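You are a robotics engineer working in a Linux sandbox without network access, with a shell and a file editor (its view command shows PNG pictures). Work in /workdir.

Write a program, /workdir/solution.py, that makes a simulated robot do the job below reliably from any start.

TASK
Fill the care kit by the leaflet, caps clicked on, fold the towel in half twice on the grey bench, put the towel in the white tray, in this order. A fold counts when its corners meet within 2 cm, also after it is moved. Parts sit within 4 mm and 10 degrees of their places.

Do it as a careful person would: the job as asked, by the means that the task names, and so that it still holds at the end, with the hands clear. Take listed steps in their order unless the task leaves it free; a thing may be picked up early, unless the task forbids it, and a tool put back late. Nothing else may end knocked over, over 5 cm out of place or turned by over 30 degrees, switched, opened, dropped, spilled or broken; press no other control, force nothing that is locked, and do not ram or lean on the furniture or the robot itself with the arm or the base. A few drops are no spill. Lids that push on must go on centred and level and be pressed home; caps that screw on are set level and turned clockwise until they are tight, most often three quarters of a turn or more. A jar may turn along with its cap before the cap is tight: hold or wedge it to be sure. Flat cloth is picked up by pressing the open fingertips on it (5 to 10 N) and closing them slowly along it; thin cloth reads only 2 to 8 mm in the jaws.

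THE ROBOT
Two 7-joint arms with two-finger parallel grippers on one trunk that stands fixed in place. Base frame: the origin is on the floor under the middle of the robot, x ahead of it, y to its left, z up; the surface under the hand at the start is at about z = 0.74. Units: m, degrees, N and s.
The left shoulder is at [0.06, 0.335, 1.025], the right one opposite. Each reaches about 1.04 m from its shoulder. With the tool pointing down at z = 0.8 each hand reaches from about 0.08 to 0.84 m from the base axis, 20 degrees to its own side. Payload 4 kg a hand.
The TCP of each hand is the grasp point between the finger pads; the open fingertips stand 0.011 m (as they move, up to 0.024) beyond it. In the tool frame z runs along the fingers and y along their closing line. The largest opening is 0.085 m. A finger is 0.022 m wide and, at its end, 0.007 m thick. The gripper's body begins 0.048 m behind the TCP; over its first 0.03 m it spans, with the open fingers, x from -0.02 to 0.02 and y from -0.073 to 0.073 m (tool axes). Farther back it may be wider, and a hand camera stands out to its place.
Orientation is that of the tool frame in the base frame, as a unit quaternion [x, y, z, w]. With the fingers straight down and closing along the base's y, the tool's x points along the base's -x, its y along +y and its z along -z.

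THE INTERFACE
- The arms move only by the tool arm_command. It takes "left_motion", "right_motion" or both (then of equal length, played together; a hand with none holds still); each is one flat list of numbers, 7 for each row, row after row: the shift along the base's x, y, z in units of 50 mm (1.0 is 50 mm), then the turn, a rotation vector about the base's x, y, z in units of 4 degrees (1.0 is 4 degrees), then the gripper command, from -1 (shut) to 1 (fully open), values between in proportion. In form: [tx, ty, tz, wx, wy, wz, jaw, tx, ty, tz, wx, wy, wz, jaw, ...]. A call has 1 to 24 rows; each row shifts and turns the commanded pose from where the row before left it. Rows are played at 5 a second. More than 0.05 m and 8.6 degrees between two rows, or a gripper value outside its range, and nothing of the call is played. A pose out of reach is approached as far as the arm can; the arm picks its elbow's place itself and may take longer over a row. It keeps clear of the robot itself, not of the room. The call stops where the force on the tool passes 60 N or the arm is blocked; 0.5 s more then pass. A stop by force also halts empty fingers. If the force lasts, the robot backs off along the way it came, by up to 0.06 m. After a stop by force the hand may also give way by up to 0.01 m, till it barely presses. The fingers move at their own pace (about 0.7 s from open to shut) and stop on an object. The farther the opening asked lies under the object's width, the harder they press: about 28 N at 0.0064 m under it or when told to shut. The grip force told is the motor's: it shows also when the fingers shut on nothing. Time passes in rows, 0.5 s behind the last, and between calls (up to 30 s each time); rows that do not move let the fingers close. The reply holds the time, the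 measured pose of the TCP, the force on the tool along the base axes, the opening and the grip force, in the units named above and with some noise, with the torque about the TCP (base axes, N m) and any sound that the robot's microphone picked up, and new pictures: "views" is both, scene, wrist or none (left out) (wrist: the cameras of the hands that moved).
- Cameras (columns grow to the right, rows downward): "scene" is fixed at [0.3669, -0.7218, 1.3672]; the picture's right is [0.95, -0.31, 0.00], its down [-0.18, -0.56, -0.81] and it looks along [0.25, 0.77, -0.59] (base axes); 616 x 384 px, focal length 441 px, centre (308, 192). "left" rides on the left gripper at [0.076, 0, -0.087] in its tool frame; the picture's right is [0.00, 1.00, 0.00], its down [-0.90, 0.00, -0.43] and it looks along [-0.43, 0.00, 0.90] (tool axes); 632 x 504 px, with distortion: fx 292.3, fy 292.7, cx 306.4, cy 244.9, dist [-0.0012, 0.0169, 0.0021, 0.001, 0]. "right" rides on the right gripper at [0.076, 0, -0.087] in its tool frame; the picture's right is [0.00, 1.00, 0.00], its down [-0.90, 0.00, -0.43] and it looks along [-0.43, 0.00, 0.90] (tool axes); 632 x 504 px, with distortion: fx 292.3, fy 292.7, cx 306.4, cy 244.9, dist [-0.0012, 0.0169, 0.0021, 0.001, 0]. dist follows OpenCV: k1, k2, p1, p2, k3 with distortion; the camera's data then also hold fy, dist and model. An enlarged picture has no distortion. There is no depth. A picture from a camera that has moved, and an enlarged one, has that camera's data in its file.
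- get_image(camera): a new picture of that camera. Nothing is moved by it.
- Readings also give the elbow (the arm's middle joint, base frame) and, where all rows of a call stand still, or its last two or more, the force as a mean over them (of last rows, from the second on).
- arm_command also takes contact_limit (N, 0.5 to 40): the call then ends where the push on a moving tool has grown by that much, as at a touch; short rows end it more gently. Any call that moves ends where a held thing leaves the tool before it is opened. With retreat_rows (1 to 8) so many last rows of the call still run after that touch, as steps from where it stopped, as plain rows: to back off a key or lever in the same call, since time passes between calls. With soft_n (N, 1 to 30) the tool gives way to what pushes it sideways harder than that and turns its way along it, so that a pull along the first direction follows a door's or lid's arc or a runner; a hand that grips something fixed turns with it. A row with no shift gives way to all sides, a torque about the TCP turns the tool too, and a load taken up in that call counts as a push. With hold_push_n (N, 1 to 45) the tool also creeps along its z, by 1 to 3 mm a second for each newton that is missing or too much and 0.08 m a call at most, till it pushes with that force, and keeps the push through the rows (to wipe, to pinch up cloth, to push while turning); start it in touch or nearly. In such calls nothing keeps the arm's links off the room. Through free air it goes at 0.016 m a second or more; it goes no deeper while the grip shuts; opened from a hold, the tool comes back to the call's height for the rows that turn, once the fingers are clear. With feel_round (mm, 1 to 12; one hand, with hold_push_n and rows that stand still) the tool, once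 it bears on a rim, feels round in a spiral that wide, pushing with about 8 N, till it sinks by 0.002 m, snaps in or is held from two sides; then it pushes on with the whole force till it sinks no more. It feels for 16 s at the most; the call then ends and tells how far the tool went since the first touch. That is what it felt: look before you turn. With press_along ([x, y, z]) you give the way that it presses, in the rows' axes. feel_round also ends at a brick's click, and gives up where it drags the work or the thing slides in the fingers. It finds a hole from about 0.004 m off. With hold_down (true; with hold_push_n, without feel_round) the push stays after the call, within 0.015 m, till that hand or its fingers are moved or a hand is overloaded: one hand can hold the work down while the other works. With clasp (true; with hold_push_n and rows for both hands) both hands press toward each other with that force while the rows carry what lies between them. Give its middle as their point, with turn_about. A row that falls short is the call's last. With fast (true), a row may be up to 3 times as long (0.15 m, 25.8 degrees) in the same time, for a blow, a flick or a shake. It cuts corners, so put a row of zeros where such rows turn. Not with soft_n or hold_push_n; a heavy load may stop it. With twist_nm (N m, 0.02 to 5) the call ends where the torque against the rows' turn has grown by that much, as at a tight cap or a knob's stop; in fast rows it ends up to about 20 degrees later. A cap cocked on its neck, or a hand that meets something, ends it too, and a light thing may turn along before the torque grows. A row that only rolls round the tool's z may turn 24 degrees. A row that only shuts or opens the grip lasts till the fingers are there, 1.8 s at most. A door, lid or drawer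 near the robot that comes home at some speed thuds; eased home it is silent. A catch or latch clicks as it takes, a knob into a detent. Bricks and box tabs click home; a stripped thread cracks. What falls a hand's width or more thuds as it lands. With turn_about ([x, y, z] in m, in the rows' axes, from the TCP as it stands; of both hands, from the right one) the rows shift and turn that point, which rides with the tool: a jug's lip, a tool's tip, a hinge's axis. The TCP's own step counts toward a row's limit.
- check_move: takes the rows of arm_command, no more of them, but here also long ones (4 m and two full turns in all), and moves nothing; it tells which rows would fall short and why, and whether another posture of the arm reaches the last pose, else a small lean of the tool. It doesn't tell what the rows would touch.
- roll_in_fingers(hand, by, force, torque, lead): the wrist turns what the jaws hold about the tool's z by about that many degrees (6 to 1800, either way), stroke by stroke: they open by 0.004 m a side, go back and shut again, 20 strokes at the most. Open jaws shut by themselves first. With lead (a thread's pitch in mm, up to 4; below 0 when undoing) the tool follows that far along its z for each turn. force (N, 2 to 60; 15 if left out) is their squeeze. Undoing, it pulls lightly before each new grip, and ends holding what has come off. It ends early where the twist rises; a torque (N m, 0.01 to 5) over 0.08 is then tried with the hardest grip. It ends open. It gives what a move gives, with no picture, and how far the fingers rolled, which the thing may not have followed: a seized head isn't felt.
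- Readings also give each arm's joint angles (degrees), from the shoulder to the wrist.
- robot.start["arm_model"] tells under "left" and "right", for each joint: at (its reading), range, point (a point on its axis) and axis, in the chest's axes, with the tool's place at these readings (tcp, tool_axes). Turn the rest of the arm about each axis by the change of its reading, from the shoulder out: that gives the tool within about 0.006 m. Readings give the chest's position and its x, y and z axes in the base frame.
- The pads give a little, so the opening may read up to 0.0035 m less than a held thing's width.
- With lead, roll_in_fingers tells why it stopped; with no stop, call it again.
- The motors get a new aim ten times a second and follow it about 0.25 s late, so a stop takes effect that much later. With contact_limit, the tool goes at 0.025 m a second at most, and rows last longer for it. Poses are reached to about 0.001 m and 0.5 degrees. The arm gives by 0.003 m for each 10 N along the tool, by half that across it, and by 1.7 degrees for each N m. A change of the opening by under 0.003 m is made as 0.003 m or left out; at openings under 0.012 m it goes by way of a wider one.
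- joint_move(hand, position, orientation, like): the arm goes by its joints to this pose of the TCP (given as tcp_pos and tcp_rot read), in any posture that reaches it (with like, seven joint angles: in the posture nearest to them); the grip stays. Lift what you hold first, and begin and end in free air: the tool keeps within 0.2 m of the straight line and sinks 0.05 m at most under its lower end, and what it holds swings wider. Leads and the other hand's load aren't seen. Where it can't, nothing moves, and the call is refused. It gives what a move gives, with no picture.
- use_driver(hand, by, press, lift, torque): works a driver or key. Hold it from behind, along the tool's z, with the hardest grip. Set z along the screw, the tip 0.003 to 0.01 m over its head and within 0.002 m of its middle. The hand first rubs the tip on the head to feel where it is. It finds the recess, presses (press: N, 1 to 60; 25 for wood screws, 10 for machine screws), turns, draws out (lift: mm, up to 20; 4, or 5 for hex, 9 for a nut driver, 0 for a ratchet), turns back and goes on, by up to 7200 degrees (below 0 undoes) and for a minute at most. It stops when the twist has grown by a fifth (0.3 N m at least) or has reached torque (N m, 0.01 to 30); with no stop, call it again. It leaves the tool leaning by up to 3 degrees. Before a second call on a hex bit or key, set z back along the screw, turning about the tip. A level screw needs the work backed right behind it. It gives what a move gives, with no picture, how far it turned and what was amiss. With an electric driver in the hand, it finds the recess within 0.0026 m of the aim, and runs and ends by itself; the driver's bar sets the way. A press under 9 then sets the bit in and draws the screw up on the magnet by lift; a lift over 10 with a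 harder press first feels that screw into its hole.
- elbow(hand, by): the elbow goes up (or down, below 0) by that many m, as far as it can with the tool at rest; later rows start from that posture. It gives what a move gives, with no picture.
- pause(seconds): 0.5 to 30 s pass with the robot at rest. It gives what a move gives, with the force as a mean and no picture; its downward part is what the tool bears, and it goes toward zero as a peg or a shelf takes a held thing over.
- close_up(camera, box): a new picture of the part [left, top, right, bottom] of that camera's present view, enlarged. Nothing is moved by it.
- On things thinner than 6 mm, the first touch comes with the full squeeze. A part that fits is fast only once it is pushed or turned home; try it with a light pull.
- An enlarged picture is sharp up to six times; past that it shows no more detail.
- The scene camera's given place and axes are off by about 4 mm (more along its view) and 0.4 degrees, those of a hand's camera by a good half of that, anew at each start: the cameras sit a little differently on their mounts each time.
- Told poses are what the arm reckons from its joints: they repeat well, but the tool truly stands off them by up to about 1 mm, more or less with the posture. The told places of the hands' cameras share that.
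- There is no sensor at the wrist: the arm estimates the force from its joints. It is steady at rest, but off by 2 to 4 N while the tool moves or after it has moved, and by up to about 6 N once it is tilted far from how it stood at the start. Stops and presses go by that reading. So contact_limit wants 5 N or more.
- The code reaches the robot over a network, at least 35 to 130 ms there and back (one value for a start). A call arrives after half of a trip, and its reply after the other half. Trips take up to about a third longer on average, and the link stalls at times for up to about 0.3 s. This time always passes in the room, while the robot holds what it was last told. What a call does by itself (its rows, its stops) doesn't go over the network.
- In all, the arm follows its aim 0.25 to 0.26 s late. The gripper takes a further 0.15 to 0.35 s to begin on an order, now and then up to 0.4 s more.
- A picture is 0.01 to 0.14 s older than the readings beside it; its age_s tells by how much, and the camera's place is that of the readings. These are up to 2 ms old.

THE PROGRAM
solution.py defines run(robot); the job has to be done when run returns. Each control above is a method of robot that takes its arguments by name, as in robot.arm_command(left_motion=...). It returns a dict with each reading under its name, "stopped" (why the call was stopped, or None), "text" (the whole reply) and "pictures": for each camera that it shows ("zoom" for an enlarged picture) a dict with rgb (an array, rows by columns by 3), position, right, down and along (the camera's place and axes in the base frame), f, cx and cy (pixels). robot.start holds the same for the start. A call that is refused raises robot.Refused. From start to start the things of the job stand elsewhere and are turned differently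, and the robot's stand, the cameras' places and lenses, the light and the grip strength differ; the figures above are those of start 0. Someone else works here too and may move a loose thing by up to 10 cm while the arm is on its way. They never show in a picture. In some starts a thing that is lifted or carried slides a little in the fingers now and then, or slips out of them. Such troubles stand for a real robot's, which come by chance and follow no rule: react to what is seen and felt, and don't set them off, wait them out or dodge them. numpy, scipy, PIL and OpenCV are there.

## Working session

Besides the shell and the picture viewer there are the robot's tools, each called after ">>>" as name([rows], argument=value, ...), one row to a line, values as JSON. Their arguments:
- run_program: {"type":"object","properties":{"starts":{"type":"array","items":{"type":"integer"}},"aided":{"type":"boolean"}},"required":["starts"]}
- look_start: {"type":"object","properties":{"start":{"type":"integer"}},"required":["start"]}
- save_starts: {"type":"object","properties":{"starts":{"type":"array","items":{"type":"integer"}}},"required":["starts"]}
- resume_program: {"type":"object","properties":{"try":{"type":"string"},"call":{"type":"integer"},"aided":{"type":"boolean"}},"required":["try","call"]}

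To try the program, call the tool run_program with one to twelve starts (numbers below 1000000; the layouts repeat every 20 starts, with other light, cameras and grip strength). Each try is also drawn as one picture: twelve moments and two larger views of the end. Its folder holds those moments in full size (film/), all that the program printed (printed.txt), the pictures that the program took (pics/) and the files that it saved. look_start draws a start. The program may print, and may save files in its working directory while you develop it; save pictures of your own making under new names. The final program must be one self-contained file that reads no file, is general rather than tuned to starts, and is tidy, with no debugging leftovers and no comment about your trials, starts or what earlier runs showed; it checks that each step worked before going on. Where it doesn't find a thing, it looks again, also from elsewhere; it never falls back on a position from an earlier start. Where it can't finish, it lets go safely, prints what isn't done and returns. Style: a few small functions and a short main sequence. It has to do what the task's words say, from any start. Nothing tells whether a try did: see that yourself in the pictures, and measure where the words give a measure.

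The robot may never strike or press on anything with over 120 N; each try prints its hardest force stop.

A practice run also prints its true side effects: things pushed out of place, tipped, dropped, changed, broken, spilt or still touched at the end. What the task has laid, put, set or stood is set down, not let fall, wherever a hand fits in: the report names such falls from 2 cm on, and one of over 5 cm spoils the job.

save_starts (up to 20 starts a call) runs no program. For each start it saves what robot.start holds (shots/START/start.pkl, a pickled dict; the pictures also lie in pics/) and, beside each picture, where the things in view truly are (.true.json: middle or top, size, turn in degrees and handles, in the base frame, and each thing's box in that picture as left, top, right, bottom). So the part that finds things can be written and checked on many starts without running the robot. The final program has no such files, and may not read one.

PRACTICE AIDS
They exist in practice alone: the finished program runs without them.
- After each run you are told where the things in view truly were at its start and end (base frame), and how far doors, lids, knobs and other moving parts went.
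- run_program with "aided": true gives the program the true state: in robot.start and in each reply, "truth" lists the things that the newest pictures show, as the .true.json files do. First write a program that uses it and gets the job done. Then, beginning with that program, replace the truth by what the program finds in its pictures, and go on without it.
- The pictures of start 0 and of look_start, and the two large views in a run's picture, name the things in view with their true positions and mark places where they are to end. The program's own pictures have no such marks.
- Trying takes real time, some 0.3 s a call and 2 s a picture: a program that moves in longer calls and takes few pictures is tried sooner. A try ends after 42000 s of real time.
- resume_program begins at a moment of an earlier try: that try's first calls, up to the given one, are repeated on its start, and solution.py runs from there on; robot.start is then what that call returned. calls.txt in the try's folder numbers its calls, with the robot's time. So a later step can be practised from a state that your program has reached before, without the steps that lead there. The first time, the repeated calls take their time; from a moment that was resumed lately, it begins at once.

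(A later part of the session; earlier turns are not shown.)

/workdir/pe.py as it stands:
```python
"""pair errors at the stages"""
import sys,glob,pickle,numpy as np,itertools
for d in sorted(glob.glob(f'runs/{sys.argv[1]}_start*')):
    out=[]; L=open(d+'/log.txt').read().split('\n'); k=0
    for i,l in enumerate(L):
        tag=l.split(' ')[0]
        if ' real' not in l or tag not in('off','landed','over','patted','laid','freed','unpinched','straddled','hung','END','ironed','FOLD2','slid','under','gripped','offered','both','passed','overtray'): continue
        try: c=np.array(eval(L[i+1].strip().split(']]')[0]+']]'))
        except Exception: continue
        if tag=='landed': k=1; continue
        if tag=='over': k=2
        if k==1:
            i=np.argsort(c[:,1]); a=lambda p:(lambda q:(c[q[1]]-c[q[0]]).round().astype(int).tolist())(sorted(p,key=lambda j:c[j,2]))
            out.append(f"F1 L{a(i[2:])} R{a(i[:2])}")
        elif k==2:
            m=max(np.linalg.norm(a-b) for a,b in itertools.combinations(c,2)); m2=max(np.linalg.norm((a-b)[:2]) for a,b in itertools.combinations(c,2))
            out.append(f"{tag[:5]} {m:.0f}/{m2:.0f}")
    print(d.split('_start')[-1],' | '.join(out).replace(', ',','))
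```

>>> run_program(starts=[160,161,162,165,166,167,168,169,170,172,178,179], aided=true)

```text
start 160: the program ran to its end; ended at 516 s after 241 calls; force stops 0; side effects: none; picture: runs/052_start160/film.png
truly, at the start (base frame, m): white tray middle [0.571, -0.221, 0.751], turned 165.0 degrees; lens mist bottle middle [0.512, -0.21, 0.781], turned 165.0 degrees; black dust blower middle [0.622, -0.237, 0.79], turned 165.0 degrees; anti-fog dropper middle [0.643, -0.18, 0.774], turned 165.0 degrees; seal grease pot middle [0.585, -0.165, 0.761], turned 165.0 degrees; purple lens brush middle [0.527, -0.15, 0.773], turned 165.0 degrees; yellow swab tube middle [0.563, -0.223, 0.775], turned 165.0 degrees; blue mist cap middle [0.664, -0.128, 0.756], turned 165.0 degrees; green dropper cap middle [0.534, -0.094, 0.754], turned 165.0 degrees; orange grease lid middle [0.618, -0.116, 0.749], turned 165.0 degrees; purple brush cap middle [0.573, -0.104, 0.757], turned 165.0 degrees; towel middle [0.605, 0.154, 0.766], its own corners [[0.695, 0.095, 0.742], [0.683, 0.203, 0.741], [0.529, 0.182, 0.741], [0.552, 0.093, 0.741]], 29% lying open; grey bench top [0.748, -0.236, 0.74], turned 90.0 degrees; white tray top [0.585, -0.168, 0.744], turned 165.0 degrees; care kit leaflet middle [0.873, -0.117, 0.873], turned -89.0 degrees
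truly, at the end (base frame, m): white tray middle [0.571, -0.221, 0.751], turned 165.0 degrees; lens mist bottle middle [0.601, -0.358, 0.783], turned 165.0 degrees; black dust blower middle [0.539, -0.34, 0.792], turned 166.0 degrees; anti-fog dropper middle [0.477, -0.325, 0.776], turned 165.0 degrees; seal grease pot middle [0.616, -0.305, 0.763], turned 167.0 degrees; purple lens brush middle [0.554, -0.288, 0.775], turned 165.0 degrees; yellow swab tube middle [0.491, -0.273, 0.777], turned 165.0 degrees; blue mist cap middle [0.601, -0.358, 0.812], turned 166.0 degrees; green dropper cap middle [0.477, -0.325, 0.8], turned 168.0 degrees; orange grease lid middle [0.616, -0.305, 0.78], turned 166.0 degrees; purple brush cap middle [0.554, -0.288, 0.795], turned 164.0 degrees; towel middle [0.58, -0.173, 0.756], its own corners [[0.524, -0.104, 0.745], [0.583, -0.08, 0.76], [0.56, -0.093, 0.745], [0.537, -0.088, 0.754]], 24% lying open; grey bench top [0.748, -0.236, 0.74], turned 90.0 degrees; white tray top [0.585, -0.168, 0.744], turned 165.0 degrees; care kit leaflet middle [0.873, -0.117, 0.873], turned -89.0 degrees

start 161: the program ran to its end; ended at 531 s after 239 calls; force stops 0; side effects: none; picture: runs/052_start161/film.png
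truly, at the start (base frame, m): white tray middle [0.536, -0.372, 0.751], turned 1.0 degrees; lens mist bottle middle [0.596, -0.367, 0.781], turned 1.0 degrees; black dust blower middle [0.482, -0.37, 0.79], turned 1.0 degrees; anti-fog dropper middle [0.477, -0.431, 0.774], turned 1.0 degrees; seal grease pot middle [0.537, -0.43, 0.761], turned 1.0 degrees; purple lens brush middle [0.597, -0.429, 0.773], turned 1.0 degrees; yellow swab tube middle [0.543, -0.368, 0.775], turned 1.0 degrees; blue mist cap middle [0.471, -0.487, 0.756], turned 0.0 degrees; green dropper cap middle [0.605, -0.485, 0.754], turned 0.0 degrees; orange grease lid middle [0.518, -0.486, 0.749], turned 0.0 degrees; purple brush cap middle [0.565, -0.486, 0.757], turned 0.0 degrees; towel middle [0.494, 0.056, 0.768], its own corners [[0.596, 0.022, 0.742], [0.56, 0.118, 0.741], [0.413, 0.06, 0.742], [0.461, -0.016, 0.741]], 29% lying open; grey bench top [0.648, -0.286, 0.74], turned 90.0 degrees; white tray top [0.536, -0.427, 0.744], turned 1.0 degrees
truly, at the end (base frame, m): white tray middle [0.536, -0.372, 0.751], turned 1.0 degrees; lens mist bottle middle [0.47, -0.25, 0.783], turned 21.0 degrees; black dust blower middle [0.535, -0.249, 0.792], turned 1.0 degrees; anti-fog dropper middle [0.6, -0.249, 0.776], turned 1.0 degrees; seal grease pot middle [0.471, -0.302, 0.763], turned 0.0 degrees; purple lens brush middle [0.536, -0.303, 0.775], turned 1.0 degrees; yellow swab tube middle [0.599, -0.301, 0.777], turned 1.0 degrees; blue mist cap middle [0.47, -0.25, 0.812], turned 1.0 degrees; green dropper cap middle [0.6, -0.249, 0.8], turned 2.0 degrees; orange grease lid middle [0.471, -0.302, 0.78], turned 0.0 degrees; purple brush cap middle [0.536, -0.303, 0.795],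 turned 0.0 degrees; towel middle [0.537, -0.435, 0.754], its own corners [[0.449, -0.386, 0.745], [0.496, -0.383, 0.771], [0.465, -0.368, 0.75], [0.461, -0.373, 0.746]], 23% lying open; grey bench top [0.648, -0.286, 0.74], turned 90.0 degrees; white tray top [0.536, -0.427, 0.744], turned 1.0 degrees; care kit leaflet middle [0.771, -0.203, 0.873], turned -91.0 degrees

start 162: the program ran to its end; ended at 525 s after 242 calls; force stops 0; side effects: none; picture: runs/052_start162/film.png
truly, at the start (base frame, m): white tray middle [0.555, -0.325, 0.751], turned 172.0 degrees; lens mist bottle middle [0.495, -0.321, 0.781], turned 172.0 degrees; black dust blower middle [0.608, -0.335, 0.79], turned 172.0 degrees; anti-fog dropper middle [0.622, -0.276, 0.774], turned 172.0 degrees; seal grease pot middle [0.563, -0.268, 0.761], turned 172.0 degrees; purple lens brush middle [0.503, -0.26, 0.773], turned 172.0 degrees; yellow swab tube middle [0.547, -0.328, 0.775], turned 172.0 degrees; blue mist cap middle [0.635, -0.221, 0.756], turned 172.0 degrees; green dropper cap middle [0.503, -0.203, 0.754], turned 172.0 degrees; orange grease lid middle [0.589, -0.215, 0.749], turned 172.0 degrees; purple brush cap middle [0.542, -0.209, 0.757], turned 172.0 degrees; towel middle [0.534, 0.06, 0.769], its own corners [[0.62, -0.006, 0.744], [0.615, 0.103, 0.741], [0.46, 0.092, 0.742], [0.479, 0.002, 0.741]], 28% lying open; grey bench top [0.698, -0.336, 0.74], turned 90.0 degrees; white tray top [0.562, -0.271, 0.744], turned 172.0 degrees
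truly, at the end (base frame, m): white tray middle [0.555, -0.325, 0.751], turned 172.0 degrees; lens mist bottle middle [0.601, -0.457, 0.783], turned 173.0 degrees; black dust blower middle [0.539, -0.448, 0.792], turned 172.0 degrees; anti-fog dropper middle [0.475, -0.439, 0.776], turned 171.0 degrees; seal grease pot middle [0.61, -0.404, 0.763], turned 172.0 degrees; purple lens brush middle [0.546, -0.393, 0.775], turned 172.0 degrees; yellow swab tube middle [0.483, -0.387, 0.777], turned 172.0 degrees; blue mist cap middle [0.601, -0.457, 0.812], turned 172.0 degrees; green dropper cap middle [0.475, -0.439, 0.8], turned 172.0 degrees; orange grease lid middle [0.61, -0.404, 0.78], turned 172.0 degrees; purple brush cap middle [0.546, -0.393, 0.795], turned 172.0 degrees; towel middle [0.562, -0.267, 0.754], its own corners [[0.618, -0.193, 0.766], [0.626, -0.248, 0.763], [0.635, -0.208, 0.749], [0.639, -0.193, 0.746]], 26% lying open; grey bench top [0.698, -0.336, 0.74], turned 90.0 degrees; white tray top [0.562, -0.271, 0.744], turned 172.0 degrees; care kit leaflet middle [0.823, -0.236, 0.873], turned -90.0 degrees

start 165: the program ran to its end; ended at 548 s after 262 calls; force stops 0; side effects: none; picture: runs/052_start165/film.png
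truly, at the start (base frame, m): white tray middle [0.418, -0.404, 0.751], turned 83.0 degrees; lens mist bottle middle [0.421, -0.344, 0.781], turned 83.0 degrees; black dust blower middle [0.41, -0.458, 0.79], turned 83.0 degrees; anti-fog dropper middle [0.469, -0.471, 0.774], turned 83.0 degrees; seal grease pot middle [0.476, -0.411, 0.761], turned 83.0 degrees; purple lens brush middle [0.483, -0.352, 0.773], turned 83.0 degrees; yellow swab tube middle [0.415, -0.397, 0.775], turned 83.0 degrees; blue mist cap middle [0.524, -0.483, 0.756], turned 83.0 degrees; green dropper cap middle [0.54, -0.35, 0.754], turned 83.0 degrees; orange grease lid middle [0.529, -0.437, 0.749], turned 83.0 degrees; purple brush cap middle [0.535, -0.39, 0.757], turned 83.0 degrees; towel middle [0.478, 0.033, 0.767], its own corners [[0.577, -0.004, 0.742], [0.542, 0.095, 0.741], [0.397, 0.036, 0.742], [0.442, -0.038, 0.741]], 28% lying open; grey bench top [0.598, -0.336, 0.74], turned 90.0 degrees; white tray top [0.473, -0.411, 0.744], turned 83.0 degrees; teal t-shirt middle [0.608, -0.856, 0.772], its own corners (two of the hem, then the upper outer ends) [[0.593, -0.77, 0.742], [0.612, -0.847, 0.741], [0.509, -0.904, 0.741], [0.682, -0.799, 0.741]], the middle of its top edge [0.58, -0.946, 0.742], 21% lying open; care kit leaflet middle [0.724, -0.221, 0.873], turned -96.0 degrees
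truly, at the end (base frame, m): white tray middle [0.418, -0.404, 0.751], turned 83.0 degrees; lens mist bottle middle [0.288, -0.452, 0.783], turned 82.0 degrees; black dust blower middle [0.296, -0.389, 0.792], turned 83.0 degrees; anti-fog dropper middle [0.303, -0.325, 0.776], turned 82.0 degrees; seal grease pot middle [0.34, -0.459, 0.763], turned 86.0 degrees; purple lens brush middle [0.352, -0.395, 0.775], turned 84.0 degrees; yellow swab tube middle [0.357, -0.332, 0.777], turned 83.0 degrees; blue mist cap middle [0.288, -0.452, 0.812], turned 83.0 degrees; green dropper cap middle [0.303, -0.325, 0.8], turned 83.0 degrees; orange grease lid middle [0.34, -0.459, 0.78], turned 84.0 degrees; purple brush cap middle [0.352, -0.395, 0.795], turned 83.0 degrees; towel middle [0.548, -0.445, 0.766], its own corners [[0.629, -0.426, 0.77], [0.49, -0.474, 0.775], [0.621, -0.457, 0.775], [0.62, -0.464, 0.742]], 19% lying open; grey bench top [0.598, -0.336, 0.74], turned 90.0 degrees; white tray top [0.473, -0.411, 0.744], turned 83.0 degrees; care kit leaflet middle [0.729, -0.224, 0.873], turned -95.0 degrees

start 166: the program ran to its end; ended at 453 s after 213 calls; force stops 0; side effects: none; picture: runs/052_start166/film.png
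truly, at the start (base frame, m): white tray middle [0.565, -0.218, 0.751], turned -14.0 degrees; lens mist bottle middle [0.624, -0.229, 0.781], turned -14.0 degrees; black dust blower middle [0.513, -0.203, 0.79], turned -14.0 degrees; anti-fog dropper middle [0.493, -0.259, 0.774], turned -14.0 degrees; seal grease pot middle [0.551, -0.274, 0.761], turned -14.0 degrees; purple lens brush middle [0.609, -0.289, 0.773], turned -14.0 degrees; yellow swab tube middle [0.573, -0.216, 0.775], turned -14.0 degrees; blue mist cap middle [0.473, -0.312, 0.756], turned -14.0 degrees; green dropper cap middle [0.603, -0.345, 0.754], turned -14.0 degrees; orange grease lid middle [0.519, -0.324, 0.749], turned -14.0 degrees; purple brush cap middle [0.564, -0.335, 0.757], turned -14.0 degrees; towel middle [0.511, 0.222, 0.769], its own corners [[0.609, 0.171, 0.744], [0.582, 0.27, 0.741], [0.433, 0.236, 0.742], [0.469, 0.169, 0.741]], 29% lying open; grey bench top [0.748, -0.186, 0.74], turned 90.0 degrees; white tray top [0.552, -0.271, 0.744], turned -14.0 degrees
truly, at the end (base frame, m): white tray middle [0.565, -0.218, 0.751], turned -14.0 degrees; lens mist bottle middle [0.533, -0.082, 0.783], turned -14.0 degrees; black dust blower middle [0.597, -0.097, 0.792], turned -14.0 degrees; anti-fog dropper middle [0.657, -0.114, 0.776], turned -14.0 degrees; seal grease pot middle [0.52, -0.134, 0.763], turned -16.0 degrees; purple lens brush middle [0.583, -0.151, 0.775], turned -14.0 degrees; yellow swab tube middle [0.645, -0.165, 0.777], turned -14.0 degrees; blue mist cap middle [0.533, -0.082, 0.812], turned -14.0 degrees; green dropper cap middle [0.657, -0.114, 0.8], turned -14.0 degrees; orange grease lid middle [0.52, -0.134, 0.78], turned -14.0 degrees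; purple brush cap middle [0.583, -0.151, 0.795], turned -15.0 degrees; towel middle [0.525, 0.351, 0.74], its own corners [[0.449, 0.208, 0.741], [0.468, 0.459, 0.704], [0.451, 0.477, 0.716], [0.464, 0.201, 0.741]], 47% lying open; grey bench top [0.748, -0.186, 0.74], turned 90.0 degrees; white tray top [0.552, -0.271, 0.744], turned -14.0 degrees

start 167: the program ran to its end; ended at 576 s after 263 calls; force stops 0; side effects: none; picture: runs/052_start167/film.png
truly, at the start (base frame, m): white tray middle [0.628, -0.425, 0.751], turned 75.0 degrees; lens mist bottle middle [0.639, -0.366, 0.781], turned 75.0 degrees; black dust blower middle [0.613, -0.477, 0.79], turned 75.0 degrees; anti-fog dropper middle [0.669, -0.497, 0.774], turned 75.0 degrees; seal grease pot middle [0.684, -0.439, 0.761], turned 75.0 degrees; purple lens brush middle [0.699, -0.381, 0.773], turned 75.0 degrees; yellow swab tube middle [0.626, -0.417, 0.775], turned 75.0 degrees; blue mist cap middle [0.722, -0.517, 0.756], turned 75.0 degrees; green dropper cap middle [0.756, -0.388, 0.754], turned 75.0 degrees; orange grease lid middle [0.734, -0.472, 0.749], turned 75.0 degrees; purple brush cap middle [0.746, -0.426, 0.757], turned 75.0 degrees; towel middle [0.546, 0.017, 0.77], its own corners [[0.637, -0.041, 0.745], [0.622, 0.064, 0.741], [0.468, 0.04, 0.742], [0.494, -0.046, 0.741]], 28% lying open; grey bench top [0.798, -0.386, 0.74], turned 90.0 degrees; white tray top [0.681, -0.439, 0.744], turned 75.0 degrees
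truly, at the end (base frame, m): white tray middle [0.628, -0.425, 0.751], turned 75.0 degrees; lens mist bottle middle [0.493, -0.456, 0.783], turned 75.0 degrees; black dust blower middle [0.509, -0.394, 0.792], turned 77.0 degrees; anti-fog dropper middle [0.524, -0.33, 0.776], turned 75.0 degrees; seal grease pot middle [0.545, -0.469, 0.763], turned 76.0 degrees; purple lens brush middle [0.563, -0.407, 0.775], turned 76.0 degrees; yellow swab tube middle [0.578, -0.345, 0.777], turned 76.0 degrees; blue mist cap middle [0.493, -0.456, 0.812], turned 75.0 degrees; green dropper cap middle [0.524, -0.33, 0.8], turned 86.0 degrees; orange grease lid middle [0.545, -0.469, 0.78], turned 75.0 degrees; purple brush cap middle [0.563, -0.407, 0.795], turned 76.0 degrees; towel middle [0.669, -0.435, 0.753], its own corners [[0.737, -0.372, 0.745], [0.745, -0.421, 0.758], [0.766, -0.386, 0.745], [0.748, -0.379, 0.745]], 27% lying open; grey bench top [0.798, -0.386, 0.74], turned 90.0 degrees; white tray top [0.682, -0.439, 0.744], turned 75.0 degrees; care kit leaflet middle [0.918, -0.25, 0.873], turned -90.0 degrees

start 168: the program ran to its end; ended at 513 s after 245 calls; force stops 0; side effects: none; picture: runs/052_start168/film.png
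truly, at the start (base frame, m): white tray middle [0.346, -0.428, 0.751], turned -10.0 degrees; lens mist bottle middle [0.406, -0.434, 0.781], turned -10.0 degrees; black dust blower middle [0.293, -0.417, 0.79], turned -10.0 degrees; anti-fog dropper middle [0.277, -0.475, 0.774], turned -10.0 degrees; seal grease pot middle [0.336, -0.485, 0.761], turned -10.0 degrees; purple lens brush middle [0.395, -0.495, 0.773], turned -10.0 degrees; yellow swab tube middle [0.353, -0.425, 0.775], turned -10.0 degrees; blue mist cap middle [0.261, -0.529, 0.756], turned -10.0 degrees; green dropper cap middle [0.393, -0.552, 0.754], turned -10.0 degrees; orange grease lid middle [0.307, -0.537, 0.749], turned -10.0 degrees; purple brush cap middle [0.354, -0.545, 0.757], turned -10.0 degrees; towel middle [0.402, 0.022, 0.769], its own corners [[0.505, -0.006, 0.744], [0.477, 0.084, 0.741], [0.321, 0.02, 0.742], [0.375, -0.054, 0.741]], 29% lying open; grey bench top [0.598, -0.336, 0.74], turned 90.0 degrees; white tray top [0.336, -0.482, 0.744], turned -10.0 degrees; teal t-shirt middle [0.607, -0.856, 0.772], its own corners (two of the hem, then the upper outer ends) [[0.593, -0.771, 0.742], [0.611, -0.848, 0.741], [0.509, -0.904, 0.741], [0.681, -0.799, 0.741]], the middle of its top edge [0.579, -0.946, 0.742], 21% lying open; care kit leaflet middle [0.722, -0.206, 0.873], turned -85.0 degrees
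truly, at the end (base frame, m): white tray middle [0.346, -0.428, 0.751], turned -10.0 degrees; lens mist bottle middle [0.304, -0.296, 0.783], turned -9.0 degrees; black dust blower middle [0.368, -0.307, 0.792], turned -9.0 degrees; anti-fog dropper middle [0.43, -0.317, 0.776], turned -10.0 degrees; seal grease pot middle [0.294, -0.348, 0.763], turned -11.0 degrees; yellow swab tube middle [0.421, -0.37, 0.777], turned -9.0 degrees; blue mist cap middle [0.304, -0.296, 0.812], turned -11.0 degrees; green dropper cap middle [0.43, -0.317, 0.8], turned -11.0 degrees; orange grease lid middle [0.294, -0.348, 0.78], turned -4.0 degrees; towel middle [0.351, -0.48, 0.755], its own corners [[0.392, -0.568, 0.748], [0.364, -0.568, 0.753], [0.373, -0.575, 0.747], [0.384, -0.57, 0.749]], 24% lying open; grey bench top [0.598, -0.336, 0.74], turned 90.0 degrees; white tray top [0.336, -0.482, 0.744], turned -10.0 degrees

start 169: the program ran to its end; ended at 498 s after 233 calls; force stops 0; side effects: none; picture: runs/052_start169/film.png
truly, at the start (base frame, m): white tray middle [0.533, -0.183, 0.751], turned -176.0 degrees; lens mist bottle middle [0.473, -0.191, 0.781], turned -176.0 degrees; black dust blower middle [0.587, -0.181, 0.79], turned -176.0 degrees; anti-fog dropper middle [0.589, -0.121, 0.774], turned -176.0 degrees; seal grease pot middle [0.529, -0.125, 0.761], turned -176.0 degrees; purple lens brush middle [0.47, -0.129, 0.773], turned -176.0 degrees; yellow swab tube middle [0.526, -0.187, 0.775], turned -176.0 degrees; blue mist cap middle [0.592, -0.065, 0.756], turned -176.0 degrees; green dropper cap middle [0.458, -0.073, 0.754], turned -176.0 degrees; orange grease lid middle [0.545, -0.068, 0.749], turned -176.0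 degrees; purple brush cap middle [0.498, -0.071, 0.757], turned -176.0 degrees; towel middle [0.571, 0.153, 0.77], its own corners [[0.656, 0.087, 0.745], [0.645, 0.192, 0.741], [0.492, 0.176, 0.742], [0.519, 0.091, 0.741]], 28% lying open; grey bench top [0.748, -0.236, 0.74], turned 90.0 degrees; white tray top [0.53, -0.128, 0.744], turned -176.0 degrees
truly, at the end (base frame, m): white tray middle [0.533, -0.183, 0.751], turned -176.0 degrees; lens mist bottle middle [0.604, -0.303, 0.783], turned -175.0 degrees; black dust blower middle [0.542, -0.306, 0.792], turned -176.0 degrees; anti-fog dropper middle [0.476, -0.31, 0.776], turned -175.0 degrees; seal grease pot middle [0.602, -0.249, 0.763], turned -177.0 degrees; purple lens brush middle [0.539, -0.252, 0.775], turned -173.0 degrees; yellow swab tube middle [0.474, -0.256, 0.777], turned -176.0 degrees; blue mist cap middle [0.604, -0.303, 0.812], turned -176.0 degrees; green dropper cap middle [0.476, -0.31, 0.8], turned -176.0 degrees; orange grease lid middle [0.602, -0.249, 0.78], turned -176.0 degrees; purple brush cap middle [0.539, -0.252, 0.795], turned -176.0 degrees; towel middle [0.506, 0.341, 0.745], its own corners [[0.461, 0.422, 0.741], [0.487, 0.442, 0.742], [0.48, 0.438, 0.725], [0.456, 0.417, 0.744]], 29% lying open; grey bench top [0.748, -0.236, 0.74], turned 90.0 degrees; white tray top [0.53, -0.128, 0.744], turned -176.0 degrees

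start 170: the program ran to its end; ended at 445 s after 205 calls; force stops 0; side effects: none; picture: runs/052_start170/film.png
truly, at the start (base frame, m): white tray middle [0.36, -0.478, 0.751], turned 17.0 degrees; lens mist bottle middle [0.416, -0.457, 0.781], turned 17.0 degrees; black dust blower middle [0.308, -0.492, 0.79], turned 17.0 degrees; anti-fog dropper middle [0.32, -0.551, 0.774], turned 17.0 degrees; seal grease pot middle [0.377, -0.533, 0.761], turned 17.0 degrees; purple lens brush middle [0.434, -0.516, 0.773], turned 17.0 degrees; yellow swab tube middle [0.366, -0.472, 0.775], turned 17.0 degrees; blue mist cap middle [0.33, -0.606, 0.756], turned 17.0 degrees; green dropper cap middle [0.458, -0.567, 0.754], turned 17.0 degrees; orange grease lid middle [0.375, -0.593, 0.749], turned 17.0 degrees; purple brush cap middle [0.42, -0.579, 0.757], turned 17.0 degrees; towel middle [0.396, -0.045, 0.769], its own corners [[0.502, -0.066, 0.744], [0.443, 0.029, 0.741], [0.315, -0.055, 0.741], [0.375, -0.122, 0.741]], 28% lying open; grey bench top [0.598, -0.386, 0.74], turned 90.0 degrees; white tray top [0.376, -0.531, 0.744], turned 17.0 degrees; care kit leaflet middle [0.721, -0.254, 0.873], turned -98.0 degrees; teal t-shirt middle [0.607, -0.906, 0.772], its own corners (two of the hem, then the upper outer ends) [[0.593, -0.821, 0.742], [0.611, -0.898, 0.741], [0.509, -0.954, 0.741], [0.681, -0.849, 0.741]], the middle of its top edge [0.579, -0.996, 0.742], 21% lying open
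truly, at the end (base frame, m): white tray middle [0.36, -0.478, 0.751], turned 17.0 degrees; lens mist bottle middle [0.263, -0.378, 0.783], turned 17.0 degrees; black dust blower middle [0.325, -0.36, 0.792], turned 18.0 degrees; anti-fog dropper middle [0.386, -0.34, 0.776], turned 19.0 degrees; seal grease pot middle [0.277, -0.429, 0.763], turned 14.0 degrees; purple lens brush middle [0.34, -0.413, 0.775], turned 18.0 degrees; yellow swab tube middle [0.401, -0.393, 0.777], turned 17.0 degrees; blue mist cap middle [0.263, -0.378, 0.812], turned 17.0 degrees; green dropper cap middle [0.386, -0.34, 0.8], turned 17.0 degrees; orange grease lid middle [0.277, -0.429, 0.78], turned 16.0 degrees; purple brush cap middle [0.34, -0.413, 0.795], turned 17.0 degrees; towel middle [0.412, 0.116, 0.748], its own corners [[0.334, -0.041, 0.741], [0.423, -0.03, 0.754], [0.511, 0.207, 0.741], [0.304, 0.247, 0.741]], 58% lying open; grey bench top [0.598, -0.386, 0.74], turned 90.0 degrees; white tray top [0.376, -0.531, 0.744], turned 17.0 degrees; care kit leaflet middle [0.721, -0.254, 0.873], turned -98.0 degrees

start 172: the program ran to its end; ended at 591 s after 274 calls; force stops 0; side effects: none; picture: runs/052_start172/film.png
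truly, at the start (base frame, m): white tray middle [0.419, -0.351, 0.751], turned -99.0 degrees; lens mist bottle middle [0.413, -0.411, 0.781], turned -99.0 degrees; black dust blower middle [0.43, -0.298, 0.79], turned -99.0 degrees; anti-fog dropper middle [0.371, -0.283, 0.774], turned -99.0 degrees; seal grease pot middle [0.362, -0.342, 0.761], turned -99.0 degrees; purple lens brush middle [0.352, -0.401, 0.773], turned -99.0 degrees; yellow swab tube middle [0.422, -0.359, 0.775], turned -99.0 degrees; blue mist cap middle [0.317, -0.268, 0.756], turned -99.0 degrees; green dropper cap middle [0.296, -0.4, 0.754], turned -99.0 degrees; orange grease lid middle [0.309, -0.314, 0.749], turned -99.0 degrees; purple brush cap middle [0.302, -0.361, 0.757], turned -99.0 degrees; towel middle [0.463, 0.112, 0.769], its own corners [[0.533, 0.032, 0.743], [0.544, 0.136, 0.741], [0.391, 0.149, 0.742], [0.4, 0.061, 0.741]], 28% lying open; grey bench top [0.598, -0.336, 0.74], turned 90.0 degrees; white tray top [0.365, -0.342, 0.744], turned -99.0 degrees
truly, at the end (base frame, m): white tray middle [0.419, -0.351, 0.751], turned -99.0 degrees; lens mist bottle middle [0.552, -0.307, 0.783], turned -103.0 degrees; black dust blower middle [0.541, -0.37, 0.792], turned -100.0 degrees; anti-fog dropper middle [0.532, -0.435, 0.776], turned -101.0 degrees; seal grease pot middle [0.498, -0.299, 0.763], turned -99.0 degrees; purple lens brush middle [0.487, -0.363, 0.775], turned -99.0 degrees; yellow swab tube middle [0.478, -0.425, 0.777], turned -99.0 degrees; blue mist cap middle [0.552, -0.307, 0.812], turned -99.0 degrees; green dropper cap middle [0.532, -0.435, 0.8], turned -94.0 degrees; orange grease lid middle [0.498, -0.299, 0.78], turned -100.0 degrees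; purple brush cap middle [0.487, -0.363, 0.795], turned -99.0 degrees; towel middle [0.37, -0.347, 0.757], its own corners [[0.289, -0.406, 0.745], [0.309, -0.38, 0.766], [0.289, -0.405, 0.75], [0.286, -0.404, 0.745]], 22% lying open; grey bench top [0.598, -0.336, 0.74], turned 90.0 degrees; white tray top [0.365, -0.342, 0.744], turned -99.0 degrees; care kit leaflet middle [0.721, -0.206, 0.873], turned -85.0 degrees

start 178: the program ran to its end; ended at 528 s after 241 calls; force stops 0; side effects: none; picture: runs/052_start178/film.png
truly, at the start (base frame, m): white tray middle [0.531, -0.253, 0.751], turned -8.0 degrees; lens mist bottle middle [0.591, -0.258, 0.781], turned -8.0 degrees; black dust blower middle [0.478, -0.243, 0.79], turned -8.0 degrees; anti-fog dropper middle [0.463, -0.301, 0.774], turned -8.0 degrees; seal grease pot middle [0.523, -0.31, 0.761], turned -8.0 degrees; purple lens brush middle [0.582, -0.319, 0.773], turned -8.0 degrees; yellow swab tube middle [0.539, -0.25, 0.775], turned -8.0 degrees; blue mist cap middle [0.449, -0.356, 0.756], turned -8.0 degrees; green dropper cap middle [0.582, -0.376, 0.754], turned -8.0 degrees; orange grease lid middle [0.495, -0.363, 0.749], turned -8.0 degrees; purple brush cap middle [0.542, -0.37, 0.757], turned -8.0 degrees; towel middle [0.437, 0.196, 0.77], its own corners [[0.532, 0.142, 0.745], [0.509, 0.238, 0.741], [0.358, 0.21, 0.742], [0.391, 0.128, 0.741]], 29% lying open; grey bench top [0.648, -0.186, 0.74], turned 90.0 degrees; white tray top [0.523, -0.307, 0.744], turned -8.0 degrees; care kit leaflet middle [0.773, -0.064, 0.873], turned -88.0 degrees; teal t-shirt middle [0.658, -0.706, 0.772], its own corners (two of the hem, then the upper outer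 ends) [[0.643, -0.62, 0.742], [0.661, -0.697, 0.741], [0.559, -0.754, 0.741], [0.732, -0.649, 0.741]], the middle of its top edge [0.63, -0.796, 0.742], 21% lying open
truly, at the end (base frame, m): white tray middle [0.53, -0.255, 0.751], turned -9.0 degrees; lens mist bottle middle [0.486, -0.122, 0.783], turned -9.0 degrees; black dust blower middle [0.55, -0.132, 0.792], turned -8.0 degrees; anti-fog dropper middle [0.613, -0.141, 0.776], turned -8.0 degrees; seal grease pot middle [0.478, -0.175, 0.763], turned -10.0 degrees; purple lens brush middle [0.542, -0.187, 0.775], turned -8.0 degrees; yellow swab tube middle [0.604, -0.195, 0.777], turned -8.0 degrees; blue mist cap middle [0.486, -0.122, 0.812], turned -10.0 degrees; green dropper cap middle [0.613, -0.141, 0.8], turned -9.0 degrees; orange grease lid middle [0.478, -0.175, 0.78], turned -9.0 degrees; purple brush cap middle [0.542, -0.187, 0.795], turned -9.0 degrees; towel middle [0.528, -0.315, 0.754], its own corners [[0.446, -0.37, 0.751], [0.466, -0.361, 0.766], [0.445, -0.375, 0.753], [0.449, -0.371, 0.752]], 24% lying open; grey bench top [0.648, -0.186, 0.74], turned 90.0 degrees; white tray top [0.522, -0.309, 0.744], turned -9.0 degrees; care kit leaflet middle [0.773, -0.064, 0.873], turned -88.0 degrees

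start 179: the program ran to its end; ended at 490 s after 208 calls; force stops 0; side effects: none; picture: runs/052_start179/film.png
truly, at the start (base frame, m): white tray middle [0.488, -0.366, 0.751], turned -21.0 degrees; lens mist bottle middle [0.545, -0.384, 0.781], turned -21.0 degrees; black dust blower middle [0.438, -0.345, 0.79], turned -21.0 degrees; anti-fog dropper middle [0.411, -0.399, 0.774], turned -21.0 degrees; seal grease pot middle [0.467, -0.42, 0.761], turned -21.0 degrees; purple lens brush middle [0.523, -0.442, 0.773], turned -21.0 degrees; yellow swab tube middle [0.496, -0.365, 0.775], turned -21.0 degrees; blue mist cap middle [0.386, -0.449, 0.756], turned -21.0 degrees; green dropper cap middle [0.511, -0.497, 0.754], turned -21.0 degrees; orange grease lid middle [0.43, -0.466, 0.749], turned -21.0 degrees; purple brush cap middle [0.473, -0.482, 0.757], turned -21.0 degrees; towel middle [0.466, 0.15, 0.767], its own corners [[0.542, 0.08, 0.746], [0.562, 0.176, 0.741], [0.393, 0.19, 0.741], [0.406, 0.098, 0.741]], 29% lying open; grey bench top [0.648, -0.286, 0.74], turned 90.0 degrees; white tray top [0.468, -0.417, 0.744], turned -21.0 degrees; teal t-shirt middle [0.657, -0.806, 0.772], its own corners (two of the hem, then the upper outer ends) [[0.643, -0.721, 0.742], [0.661, -0.798, 0.741], [0.559, -0.854, 0.741], [0.731, -0.749, 0.741]], the middle of its top edge [0.629, -0.896, 0.742], 21% lying open
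truly, at the end (base frame, m): white tray middle [0.488, -0.366, 0.751], turned -21.0 degrees; lens mist bottle middle [0.474, -0.227, 0.783], turned -21.0 degrees; black dust blower middle [0.533, -0.249, 0.792], turned -21.0 degrees; anti-fog dropper middle [0.593, -0.272, 0.776], turned -21.0 degrees; seal grease pot middle [0.453, -0.277, 0.763], turned -25.0 degrees; purple lens brush middle [0.513, -0.301, 0.775], turned -22.0 degrees; yellow swab tube middle [0.573, -0.324, 0.777], turned -21.0 degrees; blue mist cap middle [0.474, -0.227, 0.812], turned -21.0 degrees; green dropper cap middle [0.593, -0.272, 0.8], turned -20.0 degrees; orange grease lid middle [0.453, -0.277, 0.78], turned -24.0 degrees; purple brush cap middle [0.513, -0.301, 0.795], turned -21.0 degrees; towel middle [0.51, 0.152, 0.75], its own corners [[0.457, 0.022, 0.763], [0.509, 0.047, 0.764], [0.522, 0.324, 0.741], [0.406, 0.245, 0.741]], 47% lying open; grey bench top [0.648, -0.286, 0.74], turned 90.0 degrees; white tray top [0.469, -0.417, 0.744], turned -21.0 degrees; care kit leaflet middle [0.77, -0.181, 0.873], turned -95.0 degrees
```

```bash
cd /workdir && sed -i "s/'END','ironed'/'END','ironed','FOLD2','slid','under','gripped','offered','both','passed','overtray'/" pe.py && python3 pe.py 052 | cut -c1-330; grep -H "anew\|SPOILT\|Not done\|!!" runs/052_start*/log.txt | grep -v "sank and bears\|force on the tool changed" | cut -c10-190
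```

```text
160 F1 L[-2,-8,4] R[-7,7,0] | F1 L[-2,-3,14] R[-7,6,0] | F1 L[-4,-9,3] R[-7,6,0] | F1 L[-7,-12,3] R[-7,6,0] | over 41/31 | off 31/29 | FOLD2 31/29 | slid 33/29 | under 29/28 | gripp 32/31 | offer 33/31 | both 32/30 | passe 83/59 | overt 89/86 | laid 71/69 | off 65/64 | END 65/64
161 F1 L[-7,-3,9] R[-6,5,1] | F1 L[-8,20,21] R[-7,3,1] | F1 L[-12,12,20] R[-7,3,1] | F1 L[-14,15,15] R[-7,3,1] | over 34/32 | off 35/32 | FOLD2 35/32 | slid 37/31 | under 33/33 | gripp 31/30 | offer 33/16 | both 34/16 | passe 39/18 | overt 39/17 | laid 51/51 | off 54/47 | END 54/47
162 F1 L[-4,1,2] R[-1,2,1] | F1 L[-7,11,11] R[-1,2,1] | F1 L[-7,13,23] R[-1,2,2] | F1 L[-13,22,10] R[-1,2,1] | over 35/34 | off 38/36 | FOLD2 38/36 | slid 40/37 | under 36/36 | gripp 38/38 | offer 39/18 | both 40/18 | passe 58/43 | overt 54/24 | laid 51/51 | off 59/57 | END 59/57
165 F1 L[-10,-6,8] R[-5,7,1] | F1 L[-10,21,20] R[-7,5,1] | F1 L[-10,8,18] R[-7,5,1] | F1 L[-12,13,13] R[-7,5,1] | F1 L[-9,20,17] R[-7,5,2] | F1 L[-7,12,18] R[-7,5,2] | F1 L[-6,22,8] R[-7,5,1] | over 35/32 | off 35/33 | FOLD2 35/33 | slid 39/31 | slid 36/33 | under 34/33 | gripp 33/32 | offer 33/23 | both 33/23 | passe 40/32 | ov
166 F1 L[-8,-9,10] R[-15,9,0] | F1 L[-9,14,23] R[-16,6,0] | F1 L[-10,15,31] R[-16,6,0] | F1 L[-16,12,40] R[-16,6,0] | F1 L[-15,16,15] R[-15,7,0] | F1 L[-9,9,22] R[-15,7,0] | F1 L[-16,14,21] R[-15,7,0] | F1 L[-17,17,13] R[-15,7,0]
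167 F1 L[4,-1,9] R[-10,1,2] | F1 L[-2,23,19] R[-10,-1,2] | F1 L[-13,20,19] R[-10,-1,2] | F1 L[-26,26,17] R[-9,-1,2] | over 37/37 | off 43/37 | FOLD2 43/37 | slid 49/30 | slid 47/34 | under 41/39 | gripp 41/40 | offer 42/37 | both 42/36 | passe 46/38 | overt 48/45 | laid 48/41 | off 51/50 | END 51/50
168 F1 L[-2,-5,5] R[-2,-1,3] | F1 L[-1,-1,11] R[-3,-1,3] | F1 L[-3,-6,4] R[-3,-1,3] | F1 L[-7,-7,5] R[-3,-1,3] | over 35/23 | off 16/16 | FOLD2 16/16 | slid 18/18 | under 17/17 | gripp 19/19 | offer 23/22 | both 23/22 | passe 39/34 | overt 57/43 | laid 36/35 | off 28/28 | END 28/28
169 F1 L[-3,-5,10] R[7,-3,4] | F1 L[-6,7,14] R[8,-1,3] | F1 L[-8,-4,12] R[8,-1,3] | F1 L[-3,-6,5] R[8,-1,4] | over 35/17 | off 29/28 | FOLD2 29/28 | slid 31/31 | slid 36/36 | under 38/36 | gripp 40/39 | slid 38/38 | under 40/36 | gripp 42/41
170 
172 F1 L[-1,-4,12] R[-2,-1,2] | F1 L[-4,14,18] R[-2,-1,2] | F1 L[-13,3,21] R[-2,-1,2] | F1 L[-19,10,7] R[-2,-1,2] | F1 L[-13,13,15] R[-2,-2,2] | F1 L[-16,6,20] R[-2,-2,2] | F1 L[-21,12,4] R[-2,-2,2] | over 34/30 | off 38/34 | FOLD2 38/34 | slid 38/34 | under 36/35 | gripp 34/33 | offer 34/9 | both 34/9 | passe 41/17 | overt 40/1
178 F1 L[-10,-7,11] R[-1,4,0] | F1 L[-11,13,17] R[-2,4,0] | F1 L[-24,8,3] R[-2,4,0] | F1 L[-23,6,10] R[-2,4,0] | over 42/28 | off 26/21 | FOLD2 26/21 | slid 28/20 | under 25/24 | gripp 24/23 | offer 24/5 | both 24/5 | passe 31/22 | overt 33/26 | laid 28/28 | off 28/25 | END 28/25
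179 
start165/log.txt:!! the arm fell short {'right': [0.557, -0.439, 0.91, 263.177, -37.731, 4.515, 0.018]}
start166/log.txt:Beginning anew: the left hand did not get the towel's edge
start166/log.txt:Not done: fold the towel twice, put the towel in the tray (dev time limit).
start169/log.txt:Beginning anew: the left hand did not get the folded towel
start169/log.txt:Not done: fold the towel twice, put the towel in the tray (dev time limit).
start170/log.txt:Beginning anew: the left hand did not get the towel's edge
start170/log.txt:Not done: fold the towel twice, put the towel in the tray (dev time limit).
start172/log.txt:!! stopped in row 6 (right hand): the held thing left the tool; the commanded pose is now the measured one {'right': [0.552, -0.308, 0.823, 231.86, 0.0, 0.0, 0.023]
start179/log.txt:Beginning anew: a corner is not where it should be
start179/log.txt:Not done: fold the towel twice, put the towel in the tray (dev time limit).
```

```bash
cd /workdir && cat z2.py | head -40; ls runs/052_start161 | grep snap | tr '\n' ' '; python3 z2.py 4 400 '052_161,162,167,178:FOLD1|FOLD2|gripped:scene,left' 2>&1 | tail -3
```

```text
"""z2.py ncols width  RUN_start:tag:cam[:w] ...  (tag may be regex; cam scene/left/right; w = wide picture)"""
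import sys,glob,pickle,re,numpy as np,cv2
from sol import project
cols,W=int(sys.argv[1]),int(sys.argv[2]); tiles=[]
for a in sys.argv[3:]:
    run,tag,cams,*w=a.split(':')
    r,ss=run.split('_')
    for s in ss.split(','):
      for f in sorted(glob.glob(f'runs/{r}_start{s}/snap_*.pkl')):
        name=f.split('snap_')[-1][:-4]
        if not re.fullmatch(r'(\d+_)?('+tag+')(_\\w+)?',name): continue
        d=pickle.load(open(f,'rb'))
        for cam in cams.split(','):
            p=d['wide' if w else 'zoom'].get(cam)
            if p is None: continue
            im=p['rgb'][:,:,::-1].copy(); k=W/im.shape[1]; im=cv2.resize(im,(W,int(W*0.8)),interpolation=cv2.INTER_AREA); ky=im.shape[0]/p['rgb'].shape[0]
            for j,(u,v) in enumerate(project(p,d['corners'])):
                if abs(u)<5000 and abs(v)<5000: cv2.circle(im,(int(u*k),int(v*ky)),2,[(0,0,255),(0,255,0),(255,0,0),(255,0,255)][j],-1)
            cv2.putText(im,f'{s} {name} {cam[0]}',(3,12),0,0.42,(0,0,0),3); cv2.putText(im,f'{s} {name} {cam[0]}',(3,12),0,0.42,(255,255,255),1)
            tiles.append(im)
while len(tiles)%cols: tiles.append(tiles[0]*0)
cv2.imwrite('viz/a.png',np.vstack([np.hstack(tiles[i:i+cols]) for i in range(0,len(tiles),cols)]))
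print(len(tiles))
snap_00_look.pkl snap_01_lifted.pkl snap_02_look.pkl snap_03_find.pkl snap_04_find.pkl snap_05_find.pkl snap_06_under.pkl snap_07_gripped.pkl snap_08_lifted.pkl snap_09_arc.pkl snap_10_arc.pkl snap_11_off.pkl snap_12_FOLD1.pkl snap_13_find.pkl snap_14_find.pkl snap_15_under.pkl snap_16_gripped.pkl snap_17_arc2.pkl snap_18_over.pkl snap_19_off.pkl snap_20_find.pkl snap_21_FOLD2.pkl snap_22_find.pkl snap_23_under.pkl snap_24_gripped.pkl snap_25_offered.pkl snap_26_passed.pkl snap_27_overtray.pkl snap_28_laid.pkl snap_29_off.pkl snap_30_END.pkl 12
```

```bash
cd /workdir && python3 z2.py 6 330 '052_161,162,167:08_lifted|11_off|15_under|16_gripped|19_off|25_offered:scene' '052_161,162,167:12_FOLD1|14_find|15_under|20_find|25_offered|30_END:left:w'; python3 z2.py 5 390 '052_161,162,167:11_off|16_gripped|19_off|25_offered|26_passed:scene' '052_161,162,167:12_FOLD1|14_find|15_under|20_find|22_find:left:w'
```

```text
30
30
```

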